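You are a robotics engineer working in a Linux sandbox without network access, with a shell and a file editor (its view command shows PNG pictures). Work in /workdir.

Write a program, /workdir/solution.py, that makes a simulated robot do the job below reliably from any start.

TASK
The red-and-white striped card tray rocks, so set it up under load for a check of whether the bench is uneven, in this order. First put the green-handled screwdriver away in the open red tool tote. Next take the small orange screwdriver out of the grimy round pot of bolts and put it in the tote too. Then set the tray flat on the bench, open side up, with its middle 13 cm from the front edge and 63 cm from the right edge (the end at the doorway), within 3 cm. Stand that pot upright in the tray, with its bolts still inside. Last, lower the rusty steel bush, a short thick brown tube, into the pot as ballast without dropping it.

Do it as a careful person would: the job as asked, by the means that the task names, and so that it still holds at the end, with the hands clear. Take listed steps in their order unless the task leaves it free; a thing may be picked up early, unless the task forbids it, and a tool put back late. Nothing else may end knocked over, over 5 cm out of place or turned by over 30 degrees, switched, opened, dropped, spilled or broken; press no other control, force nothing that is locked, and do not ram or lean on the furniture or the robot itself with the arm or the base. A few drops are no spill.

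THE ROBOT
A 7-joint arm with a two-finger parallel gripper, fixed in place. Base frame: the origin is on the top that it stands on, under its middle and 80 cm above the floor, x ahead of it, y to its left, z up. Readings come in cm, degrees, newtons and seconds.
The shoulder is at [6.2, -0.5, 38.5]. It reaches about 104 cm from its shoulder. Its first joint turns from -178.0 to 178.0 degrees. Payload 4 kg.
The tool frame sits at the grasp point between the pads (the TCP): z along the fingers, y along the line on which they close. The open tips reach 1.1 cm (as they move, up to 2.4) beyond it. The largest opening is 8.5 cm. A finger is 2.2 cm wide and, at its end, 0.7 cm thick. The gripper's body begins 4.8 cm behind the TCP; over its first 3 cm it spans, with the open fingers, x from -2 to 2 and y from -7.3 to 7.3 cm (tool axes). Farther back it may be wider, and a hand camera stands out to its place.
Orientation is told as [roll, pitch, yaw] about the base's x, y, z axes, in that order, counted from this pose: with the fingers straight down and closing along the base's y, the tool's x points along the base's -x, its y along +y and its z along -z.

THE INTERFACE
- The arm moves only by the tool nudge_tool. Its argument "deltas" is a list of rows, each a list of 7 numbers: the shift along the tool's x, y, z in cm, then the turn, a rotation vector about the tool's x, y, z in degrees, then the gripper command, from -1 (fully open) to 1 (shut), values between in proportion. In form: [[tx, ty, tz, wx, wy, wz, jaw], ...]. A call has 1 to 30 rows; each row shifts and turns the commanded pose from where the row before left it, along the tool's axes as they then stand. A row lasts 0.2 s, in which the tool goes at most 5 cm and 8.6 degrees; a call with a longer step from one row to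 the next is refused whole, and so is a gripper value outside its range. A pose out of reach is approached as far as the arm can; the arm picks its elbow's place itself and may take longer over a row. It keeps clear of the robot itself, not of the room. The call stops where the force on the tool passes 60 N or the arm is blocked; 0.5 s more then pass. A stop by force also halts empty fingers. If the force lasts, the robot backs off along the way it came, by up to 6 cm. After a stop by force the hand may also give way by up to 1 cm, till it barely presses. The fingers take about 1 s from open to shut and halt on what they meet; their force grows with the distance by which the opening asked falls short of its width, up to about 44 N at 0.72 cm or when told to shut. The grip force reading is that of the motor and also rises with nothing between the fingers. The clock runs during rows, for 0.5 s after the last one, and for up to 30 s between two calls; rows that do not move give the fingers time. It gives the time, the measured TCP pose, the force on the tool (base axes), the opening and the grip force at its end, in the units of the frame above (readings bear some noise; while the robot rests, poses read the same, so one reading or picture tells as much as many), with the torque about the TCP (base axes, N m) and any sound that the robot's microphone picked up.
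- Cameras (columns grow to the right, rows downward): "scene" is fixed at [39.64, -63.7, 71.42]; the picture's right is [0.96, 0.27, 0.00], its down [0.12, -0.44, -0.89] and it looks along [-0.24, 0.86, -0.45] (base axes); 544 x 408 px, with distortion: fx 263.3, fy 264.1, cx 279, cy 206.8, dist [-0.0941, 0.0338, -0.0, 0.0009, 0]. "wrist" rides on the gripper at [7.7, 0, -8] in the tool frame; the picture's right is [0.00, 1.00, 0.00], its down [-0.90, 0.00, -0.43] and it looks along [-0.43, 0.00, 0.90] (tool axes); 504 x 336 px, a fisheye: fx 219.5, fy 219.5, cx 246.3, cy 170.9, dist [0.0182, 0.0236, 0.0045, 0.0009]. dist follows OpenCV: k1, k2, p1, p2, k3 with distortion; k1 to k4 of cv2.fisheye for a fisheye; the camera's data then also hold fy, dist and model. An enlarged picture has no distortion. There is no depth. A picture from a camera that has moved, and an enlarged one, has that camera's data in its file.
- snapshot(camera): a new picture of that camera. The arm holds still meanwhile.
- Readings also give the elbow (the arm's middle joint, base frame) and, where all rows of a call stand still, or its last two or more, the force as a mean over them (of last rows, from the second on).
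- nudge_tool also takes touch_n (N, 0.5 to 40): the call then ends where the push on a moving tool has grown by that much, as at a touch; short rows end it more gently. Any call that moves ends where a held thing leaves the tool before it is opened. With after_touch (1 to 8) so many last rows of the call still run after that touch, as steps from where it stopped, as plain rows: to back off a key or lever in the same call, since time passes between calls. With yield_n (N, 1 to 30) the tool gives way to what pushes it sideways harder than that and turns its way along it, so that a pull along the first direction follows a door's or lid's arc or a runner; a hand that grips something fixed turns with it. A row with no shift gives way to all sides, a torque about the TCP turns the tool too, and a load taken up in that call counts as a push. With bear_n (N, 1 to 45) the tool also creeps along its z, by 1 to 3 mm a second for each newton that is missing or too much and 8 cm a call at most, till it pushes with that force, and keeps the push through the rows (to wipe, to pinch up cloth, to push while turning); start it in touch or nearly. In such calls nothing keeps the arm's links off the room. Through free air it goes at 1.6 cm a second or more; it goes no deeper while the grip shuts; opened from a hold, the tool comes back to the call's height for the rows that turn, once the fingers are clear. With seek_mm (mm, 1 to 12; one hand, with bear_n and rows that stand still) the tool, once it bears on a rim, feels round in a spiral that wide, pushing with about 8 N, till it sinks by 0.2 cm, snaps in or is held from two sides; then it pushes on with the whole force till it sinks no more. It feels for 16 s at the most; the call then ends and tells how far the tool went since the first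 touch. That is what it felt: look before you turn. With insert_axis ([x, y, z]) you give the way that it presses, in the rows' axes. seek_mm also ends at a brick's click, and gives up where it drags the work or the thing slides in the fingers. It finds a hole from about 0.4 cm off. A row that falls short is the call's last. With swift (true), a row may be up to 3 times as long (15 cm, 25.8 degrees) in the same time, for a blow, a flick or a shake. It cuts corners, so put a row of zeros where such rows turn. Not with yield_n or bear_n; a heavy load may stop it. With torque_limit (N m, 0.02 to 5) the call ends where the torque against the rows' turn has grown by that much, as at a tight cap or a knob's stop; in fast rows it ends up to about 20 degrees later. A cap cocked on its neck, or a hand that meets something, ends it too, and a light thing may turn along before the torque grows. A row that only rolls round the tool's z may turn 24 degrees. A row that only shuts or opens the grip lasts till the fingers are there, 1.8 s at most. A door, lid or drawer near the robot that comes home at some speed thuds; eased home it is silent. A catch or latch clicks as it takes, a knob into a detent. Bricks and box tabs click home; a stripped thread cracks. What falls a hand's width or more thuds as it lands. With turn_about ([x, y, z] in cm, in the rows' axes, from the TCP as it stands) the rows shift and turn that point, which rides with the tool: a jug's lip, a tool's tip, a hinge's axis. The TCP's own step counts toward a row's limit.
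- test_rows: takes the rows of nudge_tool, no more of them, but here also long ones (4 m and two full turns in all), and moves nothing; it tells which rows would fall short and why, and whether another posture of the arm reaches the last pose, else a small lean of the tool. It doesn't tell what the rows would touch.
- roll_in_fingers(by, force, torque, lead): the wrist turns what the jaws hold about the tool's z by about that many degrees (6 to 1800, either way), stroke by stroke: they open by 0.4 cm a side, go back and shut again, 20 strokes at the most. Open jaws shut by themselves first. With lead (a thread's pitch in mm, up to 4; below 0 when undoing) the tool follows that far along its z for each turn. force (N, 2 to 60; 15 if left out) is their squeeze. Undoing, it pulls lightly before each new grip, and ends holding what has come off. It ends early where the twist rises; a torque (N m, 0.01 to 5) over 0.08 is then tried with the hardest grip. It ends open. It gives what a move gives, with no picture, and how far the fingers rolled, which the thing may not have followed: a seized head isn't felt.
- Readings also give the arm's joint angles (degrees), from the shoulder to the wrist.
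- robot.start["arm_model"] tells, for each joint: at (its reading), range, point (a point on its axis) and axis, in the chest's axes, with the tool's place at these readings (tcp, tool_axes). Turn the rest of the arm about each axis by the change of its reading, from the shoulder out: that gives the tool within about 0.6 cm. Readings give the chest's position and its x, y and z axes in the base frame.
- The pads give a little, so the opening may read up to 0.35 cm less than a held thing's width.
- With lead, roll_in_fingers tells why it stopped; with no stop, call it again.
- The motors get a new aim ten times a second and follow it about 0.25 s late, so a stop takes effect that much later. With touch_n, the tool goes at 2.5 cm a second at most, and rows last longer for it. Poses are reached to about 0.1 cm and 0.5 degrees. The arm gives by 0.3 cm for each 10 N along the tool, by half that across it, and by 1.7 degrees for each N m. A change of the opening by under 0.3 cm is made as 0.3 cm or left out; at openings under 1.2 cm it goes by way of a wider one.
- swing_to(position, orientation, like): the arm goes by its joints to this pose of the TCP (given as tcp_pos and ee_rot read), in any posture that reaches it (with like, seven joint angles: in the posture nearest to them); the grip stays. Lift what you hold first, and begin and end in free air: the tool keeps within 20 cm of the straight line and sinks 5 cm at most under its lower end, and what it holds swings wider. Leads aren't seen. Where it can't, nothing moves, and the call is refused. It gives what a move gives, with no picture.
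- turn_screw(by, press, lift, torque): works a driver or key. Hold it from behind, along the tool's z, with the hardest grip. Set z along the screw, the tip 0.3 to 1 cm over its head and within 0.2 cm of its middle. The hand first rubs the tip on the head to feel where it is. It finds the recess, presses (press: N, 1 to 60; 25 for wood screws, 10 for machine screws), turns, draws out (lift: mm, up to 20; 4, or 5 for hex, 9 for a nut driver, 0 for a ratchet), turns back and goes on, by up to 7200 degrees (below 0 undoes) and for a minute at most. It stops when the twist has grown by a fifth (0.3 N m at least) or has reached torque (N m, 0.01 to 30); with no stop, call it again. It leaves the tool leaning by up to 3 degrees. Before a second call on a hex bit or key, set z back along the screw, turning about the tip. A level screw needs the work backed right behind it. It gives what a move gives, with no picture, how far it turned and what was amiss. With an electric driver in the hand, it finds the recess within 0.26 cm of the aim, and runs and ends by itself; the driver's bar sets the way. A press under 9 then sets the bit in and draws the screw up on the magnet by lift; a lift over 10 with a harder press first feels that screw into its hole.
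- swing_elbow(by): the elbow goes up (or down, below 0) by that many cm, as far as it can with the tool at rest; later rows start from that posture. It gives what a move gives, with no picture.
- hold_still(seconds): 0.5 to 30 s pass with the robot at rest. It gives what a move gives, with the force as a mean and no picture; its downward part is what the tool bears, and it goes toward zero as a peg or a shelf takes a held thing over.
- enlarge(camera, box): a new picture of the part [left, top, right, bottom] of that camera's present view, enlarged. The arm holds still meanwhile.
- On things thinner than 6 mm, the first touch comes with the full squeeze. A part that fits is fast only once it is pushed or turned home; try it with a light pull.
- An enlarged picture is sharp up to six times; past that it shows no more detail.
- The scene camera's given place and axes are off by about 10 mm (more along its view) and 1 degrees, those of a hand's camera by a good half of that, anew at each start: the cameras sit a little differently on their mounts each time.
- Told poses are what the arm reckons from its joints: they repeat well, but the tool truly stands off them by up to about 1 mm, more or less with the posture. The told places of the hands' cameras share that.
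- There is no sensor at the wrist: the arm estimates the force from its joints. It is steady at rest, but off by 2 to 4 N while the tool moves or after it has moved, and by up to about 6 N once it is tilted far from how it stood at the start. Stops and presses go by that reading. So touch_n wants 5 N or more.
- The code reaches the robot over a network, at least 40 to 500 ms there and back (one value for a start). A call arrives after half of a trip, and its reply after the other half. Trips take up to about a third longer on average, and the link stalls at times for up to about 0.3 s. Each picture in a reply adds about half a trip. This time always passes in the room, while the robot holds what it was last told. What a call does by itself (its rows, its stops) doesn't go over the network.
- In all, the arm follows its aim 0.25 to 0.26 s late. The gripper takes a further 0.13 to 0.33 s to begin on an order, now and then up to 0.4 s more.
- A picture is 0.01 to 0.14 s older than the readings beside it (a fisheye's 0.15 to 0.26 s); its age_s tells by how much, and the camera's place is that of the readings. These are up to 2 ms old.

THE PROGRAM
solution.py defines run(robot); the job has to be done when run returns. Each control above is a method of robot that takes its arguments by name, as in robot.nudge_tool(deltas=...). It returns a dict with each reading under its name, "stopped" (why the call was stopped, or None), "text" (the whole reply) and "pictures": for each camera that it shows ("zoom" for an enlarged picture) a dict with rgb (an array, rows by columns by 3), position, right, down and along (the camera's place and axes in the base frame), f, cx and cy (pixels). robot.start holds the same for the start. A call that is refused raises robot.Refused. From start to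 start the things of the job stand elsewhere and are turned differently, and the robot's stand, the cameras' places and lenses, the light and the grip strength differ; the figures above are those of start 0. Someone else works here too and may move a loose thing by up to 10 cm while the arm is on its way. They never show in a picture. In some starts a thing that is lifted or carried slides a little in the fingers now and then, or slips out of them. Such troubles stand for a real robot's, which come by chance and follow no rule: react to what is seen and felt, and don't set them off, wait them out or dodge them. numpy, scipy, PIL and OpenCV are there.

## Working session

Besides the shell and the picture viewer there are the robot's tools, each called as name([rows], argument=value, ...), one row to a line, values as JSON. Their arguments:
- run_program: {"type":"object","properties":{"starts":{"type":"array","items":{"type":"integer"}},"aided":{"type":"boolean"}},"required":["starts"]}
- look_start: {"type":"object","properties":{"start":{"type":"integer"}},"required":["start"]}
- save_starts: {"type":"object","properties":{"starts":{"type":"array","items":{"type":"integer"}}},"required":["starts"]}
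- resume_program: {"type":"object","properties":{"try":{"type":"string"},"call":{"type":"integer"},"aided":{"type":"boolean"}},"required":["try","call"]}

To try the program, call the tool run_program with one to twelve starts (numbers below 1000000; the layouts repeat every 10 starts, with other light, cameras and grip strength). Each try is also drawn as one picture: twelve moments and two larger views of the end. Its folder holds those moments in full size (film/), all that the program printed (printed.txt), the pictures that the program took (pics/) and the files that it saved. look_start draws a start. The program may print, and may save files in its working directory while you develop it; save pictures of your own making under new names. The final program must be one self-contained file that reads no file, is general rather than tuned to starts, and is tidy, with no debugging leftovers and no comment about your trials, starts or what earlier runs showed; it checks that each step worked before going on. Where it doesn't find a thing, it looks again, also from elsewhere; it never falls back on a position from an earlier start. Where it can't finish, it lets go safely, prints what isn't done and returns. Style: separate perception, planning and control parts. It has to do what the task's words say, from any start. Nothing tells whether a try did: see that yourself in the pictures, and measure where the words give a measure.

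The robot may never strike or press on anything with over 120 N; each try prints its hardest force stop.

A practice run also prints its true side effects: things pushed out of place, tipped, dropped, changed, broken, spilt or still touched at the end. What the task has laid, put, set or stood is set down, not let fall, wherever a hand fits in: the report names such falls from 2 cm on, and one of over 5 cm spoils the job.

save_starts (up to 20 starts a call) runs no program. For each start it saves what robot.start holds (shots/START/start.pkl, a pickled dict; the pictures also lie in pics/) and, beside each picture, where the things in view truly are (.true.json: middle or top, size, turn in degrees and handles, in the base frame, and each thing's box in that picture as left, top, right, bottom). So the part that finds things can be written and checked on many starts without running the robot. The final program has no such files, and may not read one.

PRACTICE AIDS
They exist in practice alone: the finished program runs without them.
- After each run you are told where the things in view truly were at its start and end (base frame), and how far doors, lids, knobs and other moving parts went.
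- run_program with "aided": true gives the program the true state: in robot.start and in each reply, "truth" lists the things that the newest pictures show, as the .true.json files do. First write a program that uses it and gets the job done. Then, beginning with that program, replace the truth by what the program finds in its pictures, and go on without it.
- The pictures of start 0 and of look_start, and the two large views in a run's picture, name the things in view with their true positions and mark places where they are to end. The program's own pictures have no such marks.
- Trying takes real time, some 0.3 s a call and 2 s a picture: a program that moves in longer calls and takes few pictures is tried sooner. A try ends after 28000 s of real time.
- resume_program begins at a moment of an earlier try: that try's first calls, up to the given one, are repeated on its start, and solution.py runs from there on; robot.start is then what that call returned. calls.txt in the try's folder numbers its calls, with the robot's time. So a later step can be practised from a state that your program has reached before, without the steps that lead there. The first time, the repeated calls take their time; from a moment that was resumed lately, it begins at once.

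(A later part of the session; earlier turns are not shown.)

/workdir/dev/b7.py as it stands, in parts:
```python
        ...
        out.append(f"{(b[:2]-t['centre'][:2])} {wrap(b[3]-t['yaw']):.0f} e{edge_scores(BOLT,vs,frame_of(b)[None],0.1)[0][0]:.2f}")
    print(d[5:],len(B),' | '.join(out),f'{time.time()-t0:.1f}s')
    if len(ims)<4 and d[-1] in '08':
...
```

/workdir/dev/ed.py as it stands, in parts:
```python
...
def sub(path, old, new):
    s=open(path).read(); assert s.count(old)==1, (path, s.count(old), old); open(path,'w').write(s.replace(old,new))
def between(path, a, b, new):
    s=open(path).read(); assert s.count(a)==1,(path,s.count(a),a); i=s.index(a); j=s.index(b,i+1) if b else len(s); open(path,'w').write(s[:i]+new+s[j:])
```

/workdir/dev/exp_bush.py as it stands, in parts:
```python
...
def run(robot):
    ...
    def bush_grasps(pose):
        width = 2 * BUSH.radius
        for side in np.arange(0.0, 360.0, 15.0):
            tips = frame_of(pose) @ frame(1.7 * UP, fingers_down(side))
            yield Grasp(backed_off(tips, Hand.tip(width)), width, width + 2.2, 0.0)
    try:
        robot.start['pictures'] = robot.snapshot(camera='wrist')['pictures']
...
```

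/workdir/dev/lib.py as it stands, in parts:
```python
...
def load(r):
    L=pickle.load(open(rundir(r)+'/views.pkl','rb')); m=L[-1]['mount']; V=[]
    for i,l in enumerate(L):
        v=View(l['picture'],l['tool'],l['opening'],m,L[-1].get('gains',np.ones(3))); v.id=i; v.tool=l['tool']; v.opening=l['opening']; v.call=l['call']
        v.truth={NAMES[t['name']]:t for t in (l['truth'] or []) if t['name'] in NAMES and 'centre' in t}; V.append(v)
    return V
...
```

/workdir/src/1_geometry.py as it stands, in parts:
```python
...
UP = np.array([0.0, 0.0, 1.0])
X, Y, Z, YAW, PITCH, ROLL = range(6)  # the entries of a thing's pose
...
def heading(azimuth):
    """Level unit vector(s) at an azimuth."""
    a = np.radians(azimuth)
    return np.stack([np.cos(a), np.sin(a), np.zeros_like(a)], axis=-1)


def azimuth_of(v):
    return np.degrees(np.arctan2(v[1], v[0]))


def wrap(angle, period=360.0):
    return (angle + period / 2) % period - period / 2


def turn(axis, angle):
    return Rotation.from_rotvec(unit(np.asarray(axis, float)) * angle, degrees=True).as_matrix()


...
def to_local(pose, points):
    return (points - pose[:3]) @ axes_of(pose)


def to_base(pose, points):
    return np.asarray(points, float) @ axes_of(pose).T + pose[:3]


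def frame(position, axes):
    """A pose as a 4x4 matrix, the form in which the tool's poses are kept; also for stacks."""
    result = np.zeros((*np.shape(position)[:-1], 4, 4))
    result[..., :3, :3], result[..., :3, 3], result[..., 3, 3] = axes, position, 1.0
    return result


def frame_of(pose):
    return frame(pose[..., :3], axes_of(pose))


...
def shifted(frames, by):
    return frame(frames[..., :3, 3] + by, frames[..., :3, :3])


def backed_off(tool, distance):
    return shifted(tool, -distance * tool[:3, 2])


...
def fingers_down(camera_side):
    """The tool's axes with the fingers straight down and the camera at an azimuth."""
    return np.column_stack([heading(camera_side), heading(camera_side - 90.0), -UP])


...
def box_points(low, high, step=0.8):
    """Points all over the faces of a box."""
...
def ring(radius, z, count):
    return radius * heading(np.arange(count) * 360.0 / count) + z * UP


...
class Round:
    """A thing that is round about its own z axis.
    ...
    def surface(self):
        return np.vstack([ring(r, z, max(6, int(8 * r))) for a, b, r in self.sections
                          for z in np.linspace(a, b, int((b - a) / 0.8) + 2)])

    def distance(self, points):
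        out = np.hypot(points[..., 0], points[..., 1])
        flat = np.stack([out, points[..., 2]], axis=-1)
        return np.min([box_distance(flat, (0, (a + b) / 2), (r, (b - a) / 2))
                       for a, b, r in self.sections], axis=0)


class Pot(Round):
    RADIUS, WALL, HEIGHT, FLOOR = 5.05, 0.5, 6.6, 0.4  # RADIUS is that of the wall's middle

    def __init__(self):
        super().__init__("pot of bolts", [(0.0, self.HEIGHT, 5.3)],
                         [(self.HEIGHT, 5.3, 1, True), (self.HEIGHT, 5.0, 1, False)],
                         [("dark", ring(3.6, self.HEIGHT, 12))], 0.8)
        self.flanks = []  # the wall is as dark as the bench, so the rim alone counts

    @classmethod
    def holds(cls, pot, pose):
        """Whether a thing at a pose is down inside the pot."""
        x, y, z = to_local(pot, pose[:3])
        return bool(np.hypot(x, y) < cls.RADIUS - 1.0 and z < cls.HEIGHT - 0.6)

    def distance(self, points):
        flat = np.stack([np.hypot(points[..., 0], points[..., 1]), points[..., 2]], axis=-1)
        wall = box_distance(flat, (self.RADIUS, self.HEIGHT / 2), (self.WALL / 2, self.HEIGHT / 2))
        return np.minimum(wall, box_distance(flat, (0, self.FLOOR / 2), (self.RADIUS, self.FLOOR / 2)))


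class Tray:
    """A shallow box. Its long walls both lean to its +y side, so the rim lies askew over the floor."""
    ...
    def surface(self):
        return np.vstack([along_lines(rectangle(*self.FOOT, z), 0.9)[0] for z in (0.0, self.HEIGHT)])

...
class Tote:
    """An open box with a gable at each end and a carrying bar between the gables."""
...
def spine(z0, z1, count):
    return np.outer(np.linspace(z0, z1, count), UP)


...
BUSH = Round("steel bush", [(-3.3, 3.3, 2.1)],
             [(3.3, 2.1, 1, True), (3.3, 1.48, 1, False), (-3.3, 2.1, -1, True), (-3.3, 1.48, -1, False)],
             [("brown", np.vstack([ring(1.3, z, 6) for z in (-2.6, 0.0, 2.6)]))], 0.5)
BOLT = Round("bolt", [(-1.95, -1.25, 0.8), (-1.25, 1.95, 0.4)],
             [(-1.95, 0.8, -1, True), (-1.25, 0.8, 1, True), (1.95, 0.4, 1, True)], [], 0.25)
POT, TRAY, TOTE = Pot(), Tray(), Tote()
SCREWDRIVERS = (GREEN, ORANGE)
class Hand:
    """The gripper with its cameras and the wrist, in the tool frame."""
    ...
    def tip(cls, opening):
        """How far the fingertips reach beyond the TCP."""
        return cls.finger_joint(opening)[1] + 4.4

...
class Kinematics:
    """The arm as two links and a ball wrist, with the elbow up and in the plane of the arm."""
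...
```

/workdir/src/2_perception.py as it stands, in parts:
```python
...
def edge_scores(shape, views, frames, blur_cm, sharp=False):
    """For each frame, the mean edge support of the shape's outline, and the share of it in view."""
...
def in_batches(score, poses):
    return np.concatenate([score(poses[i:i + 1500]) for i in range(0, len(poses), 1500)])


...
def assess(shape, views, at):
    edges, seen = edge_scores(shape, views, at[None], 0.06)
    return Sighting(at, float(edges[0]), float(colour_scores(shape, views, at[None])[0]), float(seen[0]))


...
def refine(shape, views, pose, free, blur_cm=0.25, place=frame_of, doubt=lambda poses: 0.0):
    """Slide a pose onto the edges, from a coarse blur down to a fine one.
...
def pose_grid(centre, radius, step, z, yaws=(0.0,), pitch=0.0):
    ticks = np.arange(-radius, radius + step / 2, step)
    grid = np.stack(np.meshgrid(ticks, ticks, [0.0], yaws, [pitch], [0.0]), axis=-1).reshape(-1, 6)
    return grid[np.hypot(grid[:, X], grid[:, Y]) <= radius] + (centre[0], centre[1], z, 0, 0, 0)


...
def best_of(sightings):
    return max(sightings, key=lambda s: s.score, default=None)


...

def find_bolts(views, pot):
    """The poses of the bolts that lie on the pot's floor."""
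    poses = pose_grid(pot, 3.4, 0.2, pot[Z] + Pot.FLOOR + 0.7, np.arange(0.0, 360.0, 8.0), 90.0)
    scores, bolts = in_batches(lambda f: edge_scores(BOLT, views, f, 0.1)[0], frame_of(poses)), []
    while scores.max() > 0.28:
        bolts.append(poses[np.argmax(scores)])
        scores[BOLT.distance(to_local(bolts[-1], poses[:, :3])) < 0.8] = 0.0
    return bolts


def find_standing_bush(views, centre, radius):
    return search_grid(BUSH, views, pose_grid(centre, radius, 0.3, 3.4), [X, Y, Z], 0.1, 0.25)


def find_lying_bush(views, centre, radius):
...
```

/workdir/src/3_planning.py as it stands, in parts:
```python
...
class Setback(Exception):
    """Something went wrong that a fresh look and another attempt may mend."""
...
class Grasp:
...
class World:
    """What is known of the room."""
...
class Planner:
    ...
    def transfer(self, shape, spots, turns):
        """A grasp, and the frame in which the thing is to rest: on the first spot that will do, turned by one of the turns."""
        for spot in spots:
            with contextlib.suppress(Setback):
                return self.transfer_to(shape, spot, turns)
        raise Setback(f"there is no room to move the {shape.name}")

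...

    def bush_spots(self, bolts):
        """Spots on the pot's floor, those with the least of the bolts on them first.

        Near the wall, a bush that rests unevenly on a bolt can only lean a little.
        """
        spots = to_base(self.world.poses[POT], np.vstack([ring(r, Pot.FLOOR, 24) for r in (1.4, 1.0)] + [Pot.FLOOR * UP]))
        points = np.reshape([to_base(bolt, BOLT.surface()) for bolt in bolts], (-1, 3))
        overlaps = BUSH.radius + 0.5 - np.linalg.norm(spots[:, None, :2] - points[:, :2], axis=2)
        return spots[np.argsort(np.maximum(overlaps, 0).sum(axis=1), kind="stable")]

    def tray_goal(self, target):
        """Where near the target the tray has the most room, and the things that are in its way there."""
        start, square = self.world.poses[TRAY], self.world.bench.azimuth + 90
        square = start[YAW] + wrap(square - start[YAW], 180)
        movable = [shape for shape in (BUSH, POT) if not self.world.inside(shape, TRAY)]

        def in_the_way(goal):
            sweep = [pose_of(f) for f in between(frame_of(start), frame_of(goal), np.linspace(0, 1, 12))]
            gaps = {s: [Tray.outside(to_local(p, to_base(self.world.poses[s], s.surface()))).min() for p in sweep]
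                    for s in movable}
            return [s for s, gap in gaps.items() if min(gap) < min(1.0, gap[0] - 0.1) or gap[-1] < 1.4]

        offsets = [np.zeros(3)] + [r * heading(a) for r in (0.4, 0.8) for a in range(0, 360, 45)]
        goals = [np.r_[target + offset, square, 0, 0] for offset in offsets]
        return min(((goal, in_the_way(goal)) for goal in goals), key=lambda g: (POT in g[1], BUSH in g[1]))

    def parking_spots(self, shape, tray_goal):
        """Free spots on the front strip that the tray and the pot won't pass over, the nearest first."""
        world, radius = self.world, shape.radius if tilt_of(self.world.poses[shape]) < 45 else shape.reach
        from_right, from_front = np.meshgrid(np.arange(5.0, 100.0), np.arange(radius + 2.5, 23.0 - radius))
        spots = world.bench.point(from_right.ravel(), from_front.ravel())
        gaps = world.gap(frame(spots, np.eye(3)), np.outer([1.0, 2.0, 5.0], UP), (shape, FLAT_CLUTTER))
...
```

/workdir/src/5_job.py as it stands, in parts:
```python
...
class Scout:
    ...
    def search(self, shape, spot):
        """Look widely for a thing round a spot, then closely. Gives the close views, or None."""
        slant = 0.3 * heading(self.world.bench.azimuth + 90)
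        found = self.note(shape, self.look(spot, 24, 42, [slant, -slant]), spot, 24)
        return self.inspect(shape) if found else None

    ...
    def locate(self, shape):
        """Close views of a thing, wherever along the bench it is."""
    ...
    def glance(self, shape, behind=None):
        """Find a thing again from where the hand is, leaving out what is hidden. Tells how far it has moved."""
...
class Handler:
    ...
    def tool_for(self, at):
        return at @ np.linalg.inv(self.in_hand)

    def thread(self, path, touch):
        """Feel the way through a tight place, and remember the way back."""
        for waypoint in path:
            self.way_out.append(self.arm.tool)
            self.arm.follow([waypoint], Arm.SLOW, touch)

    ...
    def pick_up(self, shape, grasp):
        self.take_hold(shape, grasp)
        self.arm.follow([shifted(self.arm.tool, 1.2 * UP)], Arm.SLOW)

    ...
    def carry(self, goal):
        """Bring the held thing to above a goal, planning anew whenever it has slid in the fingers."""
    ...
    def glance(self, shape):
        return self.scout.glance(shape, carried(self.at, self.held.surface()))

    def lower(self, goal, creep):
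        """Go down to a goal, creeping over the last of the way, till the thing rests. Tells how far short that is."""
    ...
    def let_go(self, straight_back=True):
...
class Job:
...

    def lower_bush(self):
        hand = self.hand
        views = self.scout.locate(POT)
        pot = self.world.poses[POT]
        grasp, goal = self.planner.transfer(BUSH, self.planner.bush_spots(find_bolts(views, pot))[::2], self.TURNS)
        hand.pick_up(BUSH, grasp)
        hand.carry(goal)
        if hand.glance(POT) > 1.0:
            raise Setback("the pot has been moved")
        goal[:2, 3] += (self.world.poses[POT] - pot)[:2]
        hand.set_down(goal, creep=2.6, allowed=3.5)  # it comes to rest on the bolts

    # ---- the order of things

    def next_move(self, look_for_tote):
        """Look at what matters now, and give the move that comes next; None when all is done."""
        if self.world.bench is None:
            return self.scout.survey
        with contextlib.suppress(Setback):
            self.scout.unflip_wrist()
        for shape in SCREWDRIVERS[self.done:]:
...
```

```bash
cd /workdir && cat > dev/b8.py <<'E'
exec(open('/workdir/dev/lib.py').read().split("if __name__")[0])
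cases=[]
for d in sorted(glob.glob('runs/01[1-4]*')):
    if not os.path.exists(d+'/log.txt'): continue
    log=open(d+'/log.txt').read()
    m=re.search(r'LOWER_BUSH.*?find_pot pot of bolts v(\[.*?\]) \[(.*?)\]',log,re.S)
    if not m: continue
    ids=eval(m.group(1)); pot=np.array(m.group(2).split(),float)
    V=load(d); vs=[V[i] for i in ids]
    L=pickle.load(open(d+'/views.pkl','rb'))
    T=[t for i in ids for t in L[i]['truth'] if t['name']=='dark bolt']
    tp=[t for i in ids for t in L[i]['truth'] if t['name']=='grimy bolt pot'][0]
    T=list({tuple(t['centre']):t for t in T}.values())
    cases.append((d,vs,pot,T,np.array(tp['centre'])))
print(len(cases))
def mk(hl,hr,sr,tip,tiprim):
    rims=[(-1.95,hr,-1,True),(-1.95+hl,hr,1,True)]+([(tip,sr,1,True)] if tiprim else [])
    return Round("bolt",[(-1.95,-1.95+hl,hr),(-1.95+hl,tip,sr)],rims,[("dark",spine(-1.5,1.5,4))],0.2)
if __name__=='__main__':
  for args,pitch,z in [((0.7,0.8,0.4,1.95,1),90,0.7),((0.6,0.8,0.4,1.95,1),96,0.6),((0.6,0.8,0.4,1.8,0),96,0.6),((0.6,0.75,0.42,1.8,0),96,0.6),((0.55,0.8,0.42,1.9,1),95,0.65),((0.6,0.83,0.44,1.9,1),95,0.65),((0.7,0.8,0.42,1.9,1),95,0.65)]:
    S=mk(*args); gaps=[]; errs=[]; sc=[]; fin=[]
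    for d,vs,pot,T,tp in cases:
        for t in T:
            p=np.r_[np.array(t['centre'][:2])-tp[:2]+pot[:2],pot[2]+0.4+z,t['yaw'],pitch,0]
            a=refine(S,vs,p,[X,Y,Z,YAW],0.1)
            b=max((refine(S,vs,p+180*np.eye(6)[YAW]+k*np.r_[heading(t['yaw']),0,0,0],[X,Y,Z,YAW],0.1) for k in (-0.6,0,0.6)),key=lambda s:s.edges)
            gaps.append(a.edges-b.edges); sc.append(a.edges); e=(a.pose-p)[:3]; errs.append([e@heading(t['yaw']),e@heading(t['yaw']+90),e[2]])
    print(args,pitch,'edges',np.mean(sc).round(2),np.min(sc).round(2),'gap',np.mean(gaps).round(3),np.sort(gaps)[:3].round(3),'err',np.mean(errs,0),np.std(errs,0))
E
time python3 dev/b8.py
```

```text
22
(0.7, 0.8, 0.4, 1.95, 1) 90 edges 0.56 0.49 gap 0.191 [0.07 0.08 0.12] err [-0.01 -0.01 -0.29] [0.05 0.04 0.1 ]
(0.6, 0.8, 0.4, 1.95, 1) 96 edges 0.58 0.5 gap 0.141 [0.04 0.04 0.05] err [ 0.02 -0.01 -0.2 ] [0.05 0.05 0.1 ]
(0.6, 0.8, 0.4, 1.8, 0) 96 edges 0.6 0.52 gap 0.139 [0.02 0.03 0.06] err [ 0.02 -0.01 -0.19] [0.05 0.04 0.14]
(0.6, 0.75, 0.42, 1.8, 0) 96 edges 0.6 0.52 gap 0.117 [0.01 0.01 0.04] err [ 0.03 -0.01 -0.14] [0.05 0.05 0.08]
(0.55, 0.8, 0.42, 1.9, 1) 95 edges 0.59 0.49 gap 0.152 [0.06 0.07 0.07] err [ 0.06 -0.01 -0.2 ] [0.05 0.04 0.12]
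(0.6, 0.83, 0.44, 1.9, 1) 95 edges 0.56 0.49 gap 0.126 [0.03 0.04 0.05] err [ 0.04 -0.01 -0.26] [0.05 0.04 0.13]
(0.7, 0.8, 0.42, 1.9, 1) 95 edges 0.51 0.43 gap 0.085 [-0.01 -0.01  0.  ] err [-0.   -0.01 -0.21] [0.08 0.05 0.25]
real	2m10.513s
user	2m2.445s
sys	0m1.714s
```

```bash
cd /workdir && cat dev/ed.py && python3 - <<'E'
exec(open('/workdir/dev/ed.py').read())
sub(G,'''             [(-1.95, 0.8, -1, True), (-1.25, 0.8, 1, True), (1.95, 0.4, 1, True)], [], 0.25)''',
'''             [(-1.95, 0.8, -1, True), (-1.25, 0.8, 1, True), (1.95, 0.4, 1, True)],
             [("dark", spine(-1.5, 1.5, 4))], 0.2)''')
sub(G,'''    RADIUS, WALL, HEIGHT, FLOOR = 5.05, 0.5, 6.6, 0.4  # RADIUS is that of the wall's middle
''','''    RADIUS, WALL, HEIGHT, FLOOR = 5.05, 0.5, 6.6, 0.4  # RADIUS is that of the wall's middle
    BORE = 4.65  # how far from the axis a thing inside meets the wall
''')
s=open(P).read()
a=s.index('def find_bolts'); b=s.index('def find_standing_bush')
s=s[:a]+'''def find_bolts(views, pot):
    """The poses of the bolts that lie on the pot's floor. Each is tried with its head at either end."""
    poses = pose_grid(pot, 3.4, 0.2, pot[Z] + Pot.FLOOR + 0.45, np.arange(0.0, 360.0, 8.0), 90.0)
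    scores, bolts = in_batches(lambda f: edge_scores(BOLT, views, f, 0.1)[0], frame_of(poses)), []
    while scores.max() > 0.28:
        rough = poses[np.argmax(scores)]
        scores[BOLT.distance(to_local(rough, poses[:, :3])) < 0.8] = 0.0
        starts = [rough + np.r_[shift * heading(rough[YAW]), half_turn, 0, 0]
                  for shift in (-0.6, 0.0, 0.6) for half_turn in (0, 180)]
        bolts.append(best_of(refine(BOLT, views, start, [X, Y, Z, YAW], 0.1) for start in starts))
    return [bolt.pose for bolt in bolts if bolt.edges > 0.4]


'''+s[b:]
open(P,'w').write(s)
E
cat > dev/b9.py <<'E'
exec(open('/workdir/dev/b8.py').read().split("if __name__=='__main__':\n  for")[0])
R=[]
for d,vs,pot,T,tp in cases:
    t0=time.time(); B=find_bolts(vs,pot); out=[]
    for b in B:
        t=min(T,key=lambda t:np.linalg.norm(np.subtract(t['centre'],b[:3])))
        out.append(f"{(b[:2]-pot[:2]-t['centre'][:2]+tp[:2])} {wrap(b[3]-t['yaw']):.0f} e{assess(BOLT,vs,frame_of(b)).edges:.2f}")
    print(d[5:],len(B),' | '.join(out),f'{time.time()-t0:.1f}s'); R.append((d,pot,B))
pickle.dump(R,open('dev/bolts.pkl','wb'))
E
python3 dev/b9.py
```

```text
G,P,L,C,J='/workdir/src/1_geometry.py','/workdir/src/2_perception.py','/workdir/src/3_planning.py','/workdir/src/4_control.py','/workdir/src/5_job.py'
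def sub(path, old, new):
    s=open(path).read(); assert s.count(old)==1, (path, s.count(old), old); open(path,'w').write(s.replace(old,new))
def between(path, a, b, new):
    s=open(path).read(); assert s.count(a)==1,(path,s.count(a),a); i=s.index(a); j=s.index(b,i+1) if b else len(s); open(path,'w').write(s[:i]+new+s[j:])
22
011_start13 3 [-0.05 -0.03] -0 e0.62 | [-0.11 -0.04] -0 e0.58 | [-0.05 -0.02] -1 e0.57 2.2s
011_start6 3 [ 0.05 -0.02] 0 e0.51 | [-0.04  0.02] -0 e0.57 | [ 0.01 -0.05] -0 e0.57 2.6s
011_start8 3 [ 0.03 -0.01] -1 e0.61 | [ 0.   -0.04] -1 e0.54 | [ 0.   -0.08] -1 e0.57 2.2s
011_start9 3 [0.01 0.08] 1 e0.54 | [0.   0.09] 0 e0.57 | [-0.03  0.  ] 0 e0.56 2.2s
013_start121 3 [0.03 0.05] -0 e0.59 | [0.04 0.  ] -0 e0.59 | [0.03 0.01] 1 e0.56 1.8s
013_start14 3 [ 0.   -0.08] 0 e0.61 | [ 0.03 -0.13] 1 e0.54 | [0.05 0.  ] -1 e0.56 2.5s
013_start15 3 [-0.01 -0.02] -0 e0.60 | [0.05 0.  ] 0 e0.50 | [ 0.02 -0.04] -1 e0.54 2.3s
013_start23 3 [-0.07  0.  ] 0 e0.61 | [-0.03 -0.03] -1 e0.55 | [-0.05 -0.06] 1 e0.51 2.1s
013_start241 3 [-0.04  0.01] -1 e0.58 | [-0.09  0.03] -1 e0.60 | [-0.07  0.  ] -0 e0.57 2.2s
013_start25 3 [0.07 0.02] -0 e0.60 | [0.06 0.07] -1 e0.52 | [0.04 0.09] -1 e0.54 2.0s
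013_start32 3 [ 0.01 -0.08] 0 e0.61 | [-0.07 -0.02] 0 e0.51 | [-0.03 -0.09] 1 e0.53 2.2s
013_start7 3 [-0.04 -0.13] -0 e0.58 | [-0.07 -0.05] -1 e0.55 | [ 0.02 -0.16] -0 e0.51 2.2s
014_start300 3 [0.09 0.02] 0 e0.59 | [0.06 0.01] 0 e0.54 | [ 0.05 -0.01] 0 e0.53 2.2s
014_start301 3 [ 0.01 -0.01] 0 e0.57 | [-0.01 -0.01] -0 e0.58 | [0.   0.01] -1 e0.52 2.2s
014_start302 3 [-0.02  0.  ] -0 e0.60 | [ 0.03 -0.01] -1 e0.57 | [ 0.02 -0.03] -0 e0.53 2.4s
014_start303 3 [-0.07 -0.04] -0 e0.64 | [-0.05 -0.03] -1 e0.57 | [-0.03  0.02] 0 e0.53 2.2s
014_start304 3 [ 0.01 -0.03] 1 e0.61 | [ 0.   -0.01] 0 e0.58 | [ 0.07 -0.03] 0 e0.49 2.1s
014_start305 3 [-0.01 -0.03] 0 e0.54 | [-0.02 -0.01] -0 e0.60 | [0.04 0.02] -1 e0.56 2.1s
014_start306 3 [0.02 0.03] 0 e0.59 | [0.09 0.06] -0 e0.56 | [0.01 0.06] 0 e0.56 2.2s
014_start307 3 [-0.03  0.01] 0 e0.63 | [ 0.   -0.02] -0 e0.53 | [-0.01 -0.05] 0 e0.56 2.2s
014_start308 3 [-0.08 -0.03] 1 e0.64 | [-0.13 -0.02] -1 e0.52 | [0.01 0.03] -0 e0.55 2.4s
014_start309 3 [-0.05  0.01] -0 e0.57 | [0.02 0.07] -1 e0.55 | [-0.01 -0.  ] -1 e0.58 2.0s
```

```bash
cd /workdir && python3 - <<'E'
exec(open('/workdir/dev/ed.py').read())
between(L,'    def bush_spots','    def tray_goal','''    def bush_spots(self, bolts):
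        """Spots for the bush's foot, the best first.

        On the round shanks the bush would tip and roll the bolts over. So it is stood on their heads, backed by
        the wall, where that is firm; failing that, it goes where the least of the bolts is under it.
        """
        pot = self.world.poses[POT]
        bodies, heads = (np.reshape([to_base(bolt, points) for bolt in bolts], (-1, 3))
                         for points in (BOLT.surface(), BOLT_HEAD_TOP))

        def firmness(spot):
            offsets = (heads - spot) * (1, 1, 0)
            reach = offsets @ heading(azimuth_of(pot[:3] - spot) + np.arange(-75, 76, 5)).T
            covered = BUSH.radius - np.linalg.norm(offsets, axis=1, keepdims=True)
            return np.minimum(reach, covered).max(axis=0, initial=0.0).min()

        def crowding(spot):
            return np.maximum(BUSH.radius + 0.5 - np.linalg.norm((bodies - spot)[:, :2], axis=1), 0).sum()

        on_heads = max(to_base(pot, ring(Pot.BORE - BUSH.radius, Pot.FLOOR + BOLT_HEIGHT, 180)), key=firmness)
        on_floor = sorted(to_base(pot, np.vstack([ring(r, Pot.FLOOR, 12) for r in (1.4, 1.0)])), key=crowding)
        return [on_heads, *on_floor] if firmness(on_heads) > 0.25 else on_floor

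    def pot_entry(self, goal):
        """Frames that take the bush down into the pot clear of the wall, then sideways to just above its goal."""
        pot = self.world.poses[POT]
        above = shifted(goal, (pot[Z] + Pot.FLOOR + BOLT_HEIGHT + 0.7 + BUSH.sections[0][1] - goal[2, 3]) * UP)
        clear = shifted(above, 0.7 * heading(azimuth_of(pot[:3] - goal[:3, 3])))
        return [shifted(clear, (Pot.HEIGHT - BOLT_HEIGHT) * UP), clear, above]

''')
sub(L,'''    for side in np.arange(0.0, 360.0, 15.0):
        tips = frame_of(pose) @ frame(0.5 * UP, fingers_down(side))
        yield Grasp(backed_off(tips, Hand.tip(width)), width, width + 2.2, 0.0)
''','''    for side, (height, cost) in itertools.product(np.arange(0.0, 360.0, 15.0), ((0.5, 0.0), (1.7, 4.0))):
        tips = frame_of(pose) @ frame(height * UP, fingers_down(side))
        yield Grasp(backed_off(tips, Hand.tip(width)), width, width + 2.2, cost)
''')
sub(G,'''POT, TRAY, TOTE = Pot(), Tray(), Tote()''','''BOLT_HEIGHT = 1.5  # of one that lies on its side; its x axis then points down
BOLT_HEAD_TOP = box_points((-BOLT_HEIGHT / 2, -0.4, -1.9), (-BOLT_HEIGHT / 2, 0.4, -1.3), 0.2)
POT, TRAY, TOTE = Pot(), Tray(), Tote()''')
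between(J,'    def lower_bush','    # ---- the order','''    def lower_bush(self):
        hand = self.hand
        views = self.scout.locate(POT)
        pot = self.world.poses[POT]
        grasp, goal = self.planner.transfer(BUSH, self.planner.bush_spots(find_bolts(views, pot)), self.TURNS)
        hand.pick_up(BUSH, grasp)
        hand.carry(self.planner.pot_entry(goal)[0])
        if hand.glance(POT) > 1.0:
            raise Setback("the pot has been moved")
        goal[:2, 3] += (self.world.poses[POT] - pot)[:2]
        hand.thread([hand.tool_for(at) for at in self.planner.pot_entry(goal)], touch=10)
        hand.lower(goal, np.inf)
        hand.let_go()

''')
E
cat > dev/b10.py <<'E'
exec(open('/workdir/dev/lib.py').read().split("if __name__")[0])
st=pickle.load(open('shots/8/start.pkl','rb'))
for d,pot,B in pickle.load(open('dev/bolts.pkl','rb')):
    w=World(); w.poses[POT]=pot; pl=Planner(Kinematics(st),w); t=time.time(); s=pl.bush_spots(B); yaw=45 if pot[1]>15 else 0
    print(d[5:],len(s),(s[0]-pot[:3])@turn(UP,yaw),(s[1]-pot[:3])@turn(UP,yaw),round(time.time()-t,2))
print(len(pl.bush_spots([])))
E
python3 dev/b10.py; cat dev/fake.py
```

```text
011_start13 25 [-2.43  0.79  1.9 ] [ 1.21 -0.7   0.4 ] 0.01
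011_start6 25 [-2.4   0.87  1.9 ] [ 1.21 -0.7   0.4 ] 0.01
011_start8 25 [-2.29  1.12  1.9 ] [ 1.21 -0.7   0.4 ] 0.01
011_start9 25 [-2.43  0.79  1.9 ] [ 1.21 -0.7   0.4 ] 0.01
013_start121 25 [-2.36  0.96  1.9 ] [ 1.21 -0.7   0.4 ] 0.01
013_start14 25 [-2.35  1.    1.9 ] [ 1.35 -0.36  0.4 ] 0.01
013_start15 25 [-2.16  1.35  1.9 ] [ 1.21 -0.7   0.4 ] 0.01
013_start23 25 [-2.25  1.2   1.9 ] [ 1.21 -0.7   0.4 ] 0.01
013_start241 25 [-2.4   0.87  1.9 ] [ 1.21 -0.7   0.4 ] 0.01
013_start25 25 [-2.33  1.04  1.9 ] [ 1.21 -0.7   0.4 ] 0.0
013_start32 25 [-2.31  1.08  1.9 ] [ 1.35 -0.36  0.4 ] 0.0
013_start7 25 [-2.23  1.24  1.9 ] [ 1.35 -0.36  0.4 ] 0.01
014_start300 25 [-2.27  1.16  1.9 ] [ 1.35 -0.36  0.4 ] 0.0
014_start301 25 [-2.43  0.79  1.9 ] [ 1.21 -0.7   0.4 ] 0.0
014_start302 25 [-2.35  1.    1.9 ] [ 1.35 -0.36  0.4 ] 0.01
014_start303 25 [-2.43  0.79  1.9 ] [ 1.21 -0.7   0.4 ] 0.01
014_start304 25 [-2.31  1.08  1.9 ] [ 1.35 -0.36  0.4 ] 0.0
014_start305 25 [-2.4   0.87  1.9 ] [ 1.21 -0.7   0.4 ] 0.0
014_start306 25 [-2.43  0.79  1.9 ] [ 1.21 -0.7   0.4 ] 0.01
014_start307 25 [-2.35  1.    1.9 ] [ 1.35 -0.36  0.4 ] 0.0
014_start308 25 [-2.29  1.12  1.9 ] [ 1.21 -0.7   0.4 ] 0.0
014_start309 25 [-2.16  1.35  1.9 ] [ 1.21 -0.7   0.4 ] 0.01
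24
"""Kinematic dry run of the job with perfect perception."""
import sys,pickle,time,glob,os,json
os.chdir('/workdir')
exec(''.join(open(f).read() for f in sorted(glob.glob('src/[1-5]_*.py'))))
np.set_printoptions(suppress=True,precision=1,linewidth=200)
NAMES={"green screwdriver": GREEN, "small orange screwdriver": ORANGE, "striped card tray": TRAY, "grimy bolt pot": POT, "rusty steel bush": BUSH, "open red tool tote": TOTE}
def layout(n):
    st=pickle.load(open(f'shots/{n}/start.pkl','rb')); T={}
    for f in glob.glob(f'shots/{n}/**/*.true.json',recursive=True):
        d=json.load(open(f)); d=d if isinstance(d,list) else d.get('things',d)
        for t in d: T.setdefault(t['name'],t)
    yaw=T['grimy bolt pot']['yaw']; P={}
    for name,sh in NAMES.items():
        c=np.array(T[name]['centre'],float); y=T[name]['yaw']
        if sh is GREEN: p=np.r_[c,y,86,0]; p[:3]=to_base(p,-5.45*UP)
        elif sh is ORANGE: p=np.r_[c,yaw-51,122.5,0]; p[:3]=to_base(p,-2.6*UP)
        elif sh is BUSH: p=np.r_[c,0,0,0]
        else: p=np.r_[c[:2],0,(yaw+wrap(y-yaw,180) if sh is TOTE else y if sh is TRAY else 0),0,0]
        P[sh]=p
    corner=turn(UP,yaw)@(105 if n%10==8 else 110,-12,0)
    return st,P,Bench(corner,yaw)
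class Robot:
    class Refused(Exception): pass
    def __init__(s,st,P,verbose=False):
        s.start=st; s.P=P; s.K=Kinematics(st); s.w=8.5; s.held=None; s.n=0; s.pics=0; s.worst={}; s.verbose=verbose
        s.T=frame(60*heading(azimuth_of(P[TOTE]))+40*UP,fingers_down(azimuth_of(P[TOTE]))); s.start=dict(st,**s.reply()); s.hook=lambda:None
    def reply(s,stopped=None):
        return dict(tcp_pos=s.T[:3,3].copy(),ee_rot=Rotation.from_matrix(s.T[:3,:3]@Arm.LEVEL).as_euler('xyz',degrees=True),gripper_width=s.w,stopped=stopped,**{'joint angles':s.K.joints(s.T)[0]})
    def note(s,k,v):
        if v<s.worst.get(k,(99,))[0]: s.worst[k]=(round(float(v),2),s.n)
    def nudge_tool(s,deltas,touch_n=None):
        s.n+=1; h=s.job.hand
        for d in deltas:
            assert np.linalg.norm(d[:3])<=5 and np.linalg.norm(d[3:6])<=8.6
            s.T=s.T@frame(np.array(d[:3]),Rotation.from_rotvec(d[3:6],degrees=True).as_matrix())
            w=(1-d[6])/2*8.5
            if w<0.01:
                if s.held is None and s.w>0.01:
                    sh=min((k for k in s.P if k is not TOTE),key=lambda k:abs(k.distance(to_local(s.P[k],carried(s.T,np.array([[0,0,1.0]]))))[0]+(0.5*k.radius if k in(GREEN,ORANGE,BUSH) else 0)))
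                    if sh.distance(to_local(s.P[sh],carried(s.T,np.array([[0,0,1.0]]))))[0]<0.6:
                        s.held=sh; s.ih=np.linalg.inv(s.T)@frame_of(s.P[sh]); s.w=h.grasp.width
                        s.riders={k:np.linalg.inv(s.T)@frame_of(s.P[k]) for k in (POT,BUSH) if sh in (TRAY,POT) and k is not sh and sh.holds(s.P[sh],s.P[k])}
                    else: s.w=0
            else: s.held=None; s.w=w
            if s.held:
                s.P[s.held]=pose_of(s.T@s.ih)
                for k,f in s.riders.items(): s.P[k]=pose_of(s.T@f)
                low=carried(s.T@s.ih,s.held.surface())[:,2].min(); s.note('high-'+s.held.name[:5],(3 if s.held in (TRAY,POT) else 9 if s.held is BUSH else 16)-low)
                floor={POT:0.4*Tray.holds(s.P[TRAY],s.P[POT]),BUSH:1.9*Pot.holds(s.P[POT],s.P[BUSH])}.get(s.held,0.0)
                if touch_n and low<floor-0.01 and (s.T[:3,:3]@d[:3])[2]<-0.05: return s.reply('touch')
            s.note('bend',s.K.joints(s.T)[0][5]-10); s.note('comfort',s.K.comfort(s.T)); s.note('q7',175-abs(s.K.joints(s.T)[0][6]))
            pts=carried(s.T,Hand.points(round(s.w,1))); s.note('bench',pts[:,2].min())
            for k,p in list(s.P.items())+[(STAND,np.zeros(6)),(TALL_CLUTTER,s.job.world.poses[TALL_CLUTTER] if s.job.world.bench else np.r_[999,999,0,0,0,0])]:
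                if k is not s.held and not (s.w<0.01): s.note('hand-'+getattr(k,'name','fixed')[:5],k.distance(to_local(p,pts)).min())
        s.hook()
        return s.reply()
    def hold_still(s,seconds): s.n+=1; return s.reply()
    def swing_elbow(s,by): return s.reply()
class Dummy:
    def hide_behind(s,p): pass
def play(n,setup=None,verbose=False):
    st,P,bench=layout(n); R=Robot(st,P,verbose); job=R.job=Job(R); g=globals()
    def shoot(self,points): R.pics+=1; d=Dummy(); d.c=np.mean(points,axis=0); d.r=np.linalg.norm(points-d.c,axis=1).max(); return d
    Camera.shoot=shoot
    S=lambda sh:Sighting(frame_of(P[sh]),.9,.9,1)
    g['find']=lambda sh,views,c,r: S(sh) if np.linalg.norm(P[sh][:2]-c[:2])<r and np.linalg.norm(P[sh][:2]-views[0].c[:2])<views[0].r+2 else None
    g['find_bolts']=lambda v,p: [np.r_[p[:3]+turn(UP,bench.azimuth)@(x,y,1.1),bench.azimuth,90,0] for x,y in ((.1,1.7),(-1.5,0),(-1,-1.8))]
    g['find_bush_in_pot']=lambda v,p: None
    g['find_again']=lambda sh,v,p,r: S(sh) if np.linalg.norm(P[sh][:2]-p[:2])<r else Sighting(frame_of(p),0,0,1)
    g['find_in_hand']=lambda sh,*a: S(sh)
    g['assess']=lambda sh,v,at: Sighting(at,.9*(np.linalg.norm(at[:3,3]-P[sh][:3])<0.5),.9,1)
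    def survey(self): self.world.set_bench(bench); self.world.poses.update({k:v.copy() for k,v in P.items()})
    Scout.survey=survey
    if setup: setup(R,P,bench)
    t=time.time(); left=job.do()
    print(n,'bush',(P[BUSH]-P[POT])[:3]@turn(UP,bench.azimuth),'LEFT' if left else 'ok',left or '',f'calls {R.n} pics {R.pics} {time.time()-t:.0f}s',{k:v for k,v in R.worst.items() if v[0]<(5 if k in('comfort','q7') else 0.3)},flush=True)
    return R
if __name__=='__main__':
    for n in map(int,sys.argv[1:]): play(n)
```

```bash
cd /workdir && python3 - <<'E'
exec(open('/workdir/dev/ed.py').read())
between(L,'        bodies, heads = (np','        def crowding','''        bodies = np.reshape([to_base(bolt, BOLT.surface()) for bolt in bolts], (-1, 3))
        heads = np.reshape([to_base(bolt, BOLT_HEAD) for bolt in bolts], (-1, 3))

        def firmness(spot):
            """By how much the bush could be off before it tips inwards or misses a head that it needs."""
            offsets = (heads - spot) * (1, 1, 0)
            reach = offsets @ heading(azimuth_of(pot[:3] - spot) + np.arange(-75, 76, 5)).T
            covered = BUSH.radius + 0.25 - np.linalg.norm(offsets, axis=1, keepdims=True)
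            return np.minimum(reach, covered).max(axis=0, initial=0.0).min()

''')
sub(L,"> 0.25 else on_floor","> 0.15 else on_floor")
between(G,'BOLT_HEIGHT = 1.5','POT, TRAY, TOTE =','''BOLT_HEAD, BOLT_HEIGHT = -1.6 * UP, 1.5  # the middle of its head, and its height as it lies
''')
sub(L,"        on_floor = sorted(","        self.dbg = [round(float(firmness(s)),2) for s in to_base(pot, 2.55*heading((45 if pot[1]>15 else 0)+180-np.arange(-20,70,5)))]\n        on_floor = sorted(")
E
sed -i 's/,round(time.time()-t,2))/,pl.dbg)/' dev/b10.py; python3 dev/b10.py
```

```text
011_start13 25 [-2.55  0.09  1.9 ] [ 1.21 -0.7   0.4 ] [0.0, 0.0, 0.0, 0.11, 0.3, 0.26, 0.04, 0.09, 0.17, 0.24, 0.29, 0.32, 0.26, 0.05, 0.07, 0.0, 0.0, 0.0]
011_start6 25 [-2.54  0.18  1.9 ] [ 1.21 -0.7   0.4 ] [0.0, 0.0, 0.0, 0.05, 0.24, 0.32, 0.1, 0.11, 0.2, 0.27, 0.32, 0.34, 0.33, 0.11, 0.01, 0.0, 0.0, 0.0]
011_start8 25 [-2.54  0.18  1.9 ] [ 1.21 -0.7   0.4 ] [0.0, 0.0, 0.0, 0.06, 0.25, 0.3, 0.08, 0.03, 0.12, 0.19, 0.23, 0.26, 0.27, 0.08, 0.03, 0.0, 0.0, 0.0]
011_start9 25 [-2.01  1.57  1.9 ] [ 1.21 -0.7   0.4 ] [0.0, 0.0, 0.0, 0.06, 0.24, 0.28, 0.06, 0.1, 0.19, 0.26, 0.31, 0.33, 0.29, 0.07, 0.02, 0.0, 0.0, 0.0]
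013_start121 25 [-2.55  0.    1.9 ] [ 1.21 -0.7   0.4 ] [0.0, 0.0, 0.0, 0.19, 0.36, 0.14, 0.02, 0.12, 0.2, 0.25, 0.28, 0.29, 0.17, 0.0, 0.0, 0.0, 0.0, 0.0]
013_start14 25 [-2.55  0.13  1.9 ] [ 1.35 -0.36  0.4 ] [0.0, 0.0, 0.0, 0.12, 0.32, 0.29, 0.06, 0.0, 0.03, 0.1, 0.15, 0.18, 0.19, 0.03, 0.0, 0.0, 0.0, 0.0]
013_start15 25 [-2.54  0.18  1.9 ] [ 1.21 -0.7   0.4 ] [0.0, 0.0, 0.0, 0.03, 0.21, 0.37, 0.15, 0.02, 0.12, 0.21, 0.27, 0.3, 0.31, 0.15, 0.0, 0.0, 0.0, 0.0]
013_start23 25 [-2.06  1.5   1.9 ] [ 1.21 -0.7   0.4 ] [0.0, 0.0, 0.0, 0.13, 0.32, 0.19, 0.01, 0.11, 0.2, 0.26, 0.31, 0.34, 0.25, 0.03, 0.06, 0.0, 0.0, 0.0]
013_start241 25 [-2.55 -0.09  1.9 ] [ 1.21 -0.7   0.4 ] [0.0, 0.0, 0.03, 0.22, 0.29, 0.06, 0.04, 0.13, 0.2, 0.24, 0.27, 0.28, 0.11, 0.0, 0.0, 0.0, 0.0, 0.0]
013_start25 25 [-2.55  0.09  1.9 ] [ 1.21 -0.7   0.4 ] [0.0, 0.0, 0.0, 0.18, 0.37, 0.25, 0.03, 0.0, 0.08, 0.14, 0.19, 0.21, 0.2, 0.0, 0.0, 0.0, 0.0, 0.0]
013_start32 25 [-2.55  0.13  1.9 ] [ 1.35 -0.36  0.4 ] [0.0, 0.0, 0.0, 0.13, 0.33, 0.3, 0.08, 0.0, 0.05, 0.11, 0.16, 0.19, 0.2, 0.01, 0.0, 0.0, 0.0, 0.0]
013_start7 25 [-2.55  0.04  1.9 ] [ 1.35 -0.36  0.4 ] [0.0, 0.0, 0.0, 0.17, 0.36, 0.26, 0.04, 0.0, 0.0, 0.06, 0.11, 0.14, 0.15, 0.0, 0.0, 0.0, 0.0, 0.0]
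014_start300 25 [-2.55  0.13  1.9 ] [ 1.35 -0.36  0.4 ] [0.0, 0.0, 0.0, 0.12, 0.31, 0.3, 0.08, 0.0, 0.02, 0.09, 0.14, 0.17, 0.18, 0.02, 0.0, 0.0, 0.0, 0.0]
014_start301 25 [-2.01  1.57  1.9 ] [ 1.21 -0.7   0.4 ] [0.0, 0.0, 0.0, 0.07, 0.25, 0.29, 0.07, 0.1, 0.19, 0.25, 0.3, 0.33, 0.32, 0.1, 0.03, 0.0, 0.0, 0.0]
014_start302 25 [-2.55  0.13  1.9 ] [ 1.35 -0.36  0.4 ] [0.0, 0.0, 0.0, 0.12, 0.31, 0.31, 0.09, 0.0, 0.0, 0.07, 0.12, 0.15, 0.16, 0.02, 0.0, 0.0, 0.0, 0.0]
014_start303 25 [-2.55  0.09  1.9 ] [ 1.21 -0.7   0.4 ] [0.0, 0.0, 0.0, 0.13, 0.32, 0.22, 0.0, 0.08, 0.16, 0.23, 0.28, 0.31, 0.27, 0.05, 0.06, 0.0, 0.0, 0.0]
014_start304 25 [-2.55  0.04  1.9 ] [ 1.35 -0.36  0.4 ] [0.0, 0.0, 0.0, 0.19, 0.39, 0.28, 0.05, 0.0, 0.05, 0.12, 0.17, 0.2, 0.21, 0.0, 0.0, 0.0, 0.0, 0.0]
014_start305 25 [-2.01  1.57  1.9 ] [ 1.21 -0.7   0.4 ] [0.0, 0.0, 0.0, 0.07, 0.26, 0.26, 0.04, 0.09, 0.18, 0.25, 0.29, 0.32, 0.3, 0.08, 0.03, 0.0, 0.0, 0.0]
014_start306 25 [-2.11  1.43  1.9 ] [ 1.21 -0.7   0.4 ] [0.0, 0.0, 0.0, 0.14, 0.32, 0.2, 0.06, 0.16, 0.25, 0.31, 0.34, 0.35, 0.21, 0.0, 0.05, 0.0, 0.0, 0.0]
014_start307 25 [-2.55  0.13  1.9 ] [ 1.35 -0.36  0.4 ] [0.0, 0.0, 0.0, 0.12, 0.32, 0.31, 0.09, 0.0, 0.0, 0.07, 0.12, 0.15, 0.16, 0.01, 0.0, 0.0, 0.0, 0.0]
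014_start308 25 [-2.54  0.18  1.9 ] [ 1.21 -0.7   0.4 ] [0.0, 0.0, 0.0, 0.1, 0.29, 0.33, 0.11, 0.05, 0.13, 0.2, 0.25, 0.28, 0.29, 0.1, 0.06, 0.0, 0.0, 0.0]
014_start309 25 [-2.54  0.27  1.9 ] [ 1.21 -0.7   0.4 ] [0.0, 0.0, 0.0, 0.0, 0.19, 0.38, 0.16, 0.02, 0.12, 0.21, 0.26, 0.29, 0.3, 0.15, 0.0, 0.0, 0.0, 0.0]
24
```

```bash
cd /workdir && python3 - <<'E'
exec(open('/workdir/dev/ed.py').read())
sub(L,'''            """By how much the bush could be off before it tips inwards or misses a head that it needs."""''','''            """How far off the bush may be till it tips inwards or misses a head, times the heads under it."""''')
sub(L,".max(axis=0, initial=0.0).min()\n",".max(axis=0, initial=0.0).min() * (covered > 0).sum()\n")
sub(L,"> 0.15 else on_floor","> 0.4 else on_floor")
s=open(L).read(); import re
s=re.sub(r"        self.dbg = .*\n","",s); open(L,'w').write(s)
E
sed -i 's/,pl.dbg)/)/' dev/b10.py; python3 dev/b10.py; python3 dev/fake.py 0 1 2 3 4 5 6 7 8 9
```

```text
011_start13 25 [-2.55  0.09  1.9 ] [ 1.21 -0.7   0.4 ]
011_start6 25 [-2.54  0.18  1.9 ] [ 1.21 -0.7   0.4 ]
011_start8 25 [-2.54  0.18  1.9 ] [ 1.21 -0.7   0.4 ]
011_start9 25 [-2.54  0.18  1.9 ] [ 1.21 -0.7   0.4 ]
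013_start121 25 [-2.55  0.    1.9 ] [ 1.21 -0.7   0.4 ]
013_start14 25 [-2.55  0.13  1.9 ] [ 1.35 -0.36  0.4 ]
013_start15 25 [-2.54  0.18  1.9 ] [ 1.21 -0.7   0.4 ]
013_start23 25 [-2.55  0.09  1.9 ] [ 1.21 -0.7   0.4 ]
013_start241 25 [-2.55 -0.09  1.9 ] [ 1.21 -0.7   0.4 ]
013_start25 25 [-2.55  0.09  1.9 ] [ 1.21 -0.7   0.4 ]
013_start32 25 [-2.55  0.13  1.9 ] [ 1.35 -0.36  0.4 ]
013_start7 25 [-2.55  0.04  1.9 ] [ 1.35 -0.36  0.4 ]
014_start300 25 [-2.55  0.13  1.9 ] [ 1.35 -0.36  0.4 ]
014_start301 25 [-2.54  0.18  1.9 ] [ 1.21 -0.7   0.4 ]
014_start302 25 [-2.55  0.13  1.9 ] [ 1.35 -0.36  0.4 ]
014_start303 25 [-2.55  0.09  1.9 ] [ 1.21 -0.7   0.4 ]
014_start304 25 [-2.55  0.04  1.9 ] [ 1.35 -0.36  0.4 ]
014_start305 25 [-2.55  0.09  1.9 ] [ 1.21 -0.7   0.4 ]
014_start306 25 [-2.55  0.09  1.9 ] [ 1.21 -0.7   0.4 ]
014_start307 25 [-2.55  0.13  1.9 ] [ 1.35 -0.36  0.4 ]
014_start308 25 [-2.54  0.18  1.9 ] [ 1.21 -0.7   0.4 ]
014_start309 25 [-2.54  0.27  1.9 ] [ 1.21 -0.7   0.4 ]
24
0 bush [-2.5  0.1  4.8] ok  calls 175 pics 47 12s {'bend': (-16.83, 114), 'comfort': (-5.48, 3), 'bench': (0.09, 37), 'hand-pot o': (0.1, 169), 'high-green': (-5.4, 29), 'high-orang': (-6.0, 63), 'high-pot o': (-0.3, 134)}
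1 bush [-2.5  0.1  4.8] ok  calls 150 pics 36 9s {'bend': (-12.1, 89), 'comfort': (-0.16, 71), 'bench': (0.07, 33), 'hand-card ': (0.1, 8), 'hand-pot o': (0.1, 144), 'high-green': (-5.4, 22), 'high-orang': (-5.4, 63), 'high-pot o': (-0.3, 112)}
2 bush [-2.5  0.1  4.8] ok  calls 161 pics 38 11s {'bend': (-14.62, 98), 'comfort': (-0.3, 78), 'bench': (0.22, 78), 'hand-pot o': (0.1, 155), 'high-green': (-5.4, 32), 'high-orang': (-5.4, 70), 'high-pot o': (-0.3, 122)}
3 bush [-2.5  0.1  4.9] ok  calls 180 pics 47 11s {'bend': (-15.51, 118), 'comfort': (-3.21, 3), 'bench': (0.07, 37), 'hand-card ': (0.1, 8), 'hand-pot o': (0.1, 174), 'high-green': (-5.4, 29), 'high-orang': (-5.4, 67), 'high-pot o': (-0.3, 140)}
4 bush [-2.5  0.1  4.9] ok  calls 173 pics 47 12s {'bend': (-4.69, 112), 'comfort': (-1.42, 3), 'bench': (0.22, 70), 'hand-pot o': (0.1, 167), 'high-green': (-5.4, 24), 'high-orang': (-5.4, 62), 'high-pot o': (-0.3, 135)}
5 bush [-2.5  0.1  4.8] ok  calls 177 pics 47 11s {'bend': (-9.35, 113), 'comfort': (-1.58, 3), 'bench': (0.08, 33), 'hand-orang': (0.05, 72), 'hand-card ': (0.26, 8), 'hand-pot o': (0.07, 171), 'high-green': (-5.7, 25), 'high-orang': (-5.4, 63), 'high-pot o': (-0.3, 137)}
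6 bush [-2.5  0.1  4.8] ok  calls 156 pics 42 9s {'bend': (-12.08, 91), 'comfort': (-0.17, 71), 'bench': (0.07, 33), 'hand-card ': (0.1, 8), 'hand-pot o': (0.1, 150), 'high-green': (-5.4, 25), 'high-orang': (-5.4, 63), 'high-pot o': (-0.3, 113)}
7 bush [-2.5  0.1  4.9] ok  calls 175 pics 47 13s {'bend': (-15.11, 113), 'comfort': (-4.71, 3), 'bench': (0.22, 71), 'hand-pot o': (0.1, 169), 'high-green': (-5.4, 25), 'high-orang': (-5.4, 63), 'high-pot o': (-0.3, 137)}
8 bush [-2.5  0.1  4.8] ok  calls 177 pics 45 12s {'bend': (-14.47, 114), 'comfort': (-4.38, 3), 'bench': (0.21, 74), 'hand-orang': (-0.15, 75), 'hand-pot o': (0.07, 171), 'hand-fixed': (0.23, 70), 'high-green': (-5.4, 28), 'high-orang': (-5.4, 65), 'high-pot o': (-0.3, 138)}
9 bush [-2.5  0.1  4.8] ok  calls 151 pics 38 10s {'bend': (-15.1, 87), 'comfort': (-0.46, 67), 'bench': (0.07, 33), 'hand-orang': (-0.09, 68), 'hand-card ': (0.1, 8), 'hand-pot o': (0.07, 145), 'high-green': (-5.7, 25), 'high-orang': (-5.4, 59), 'high-pot o': (-0.3, 108)}
```

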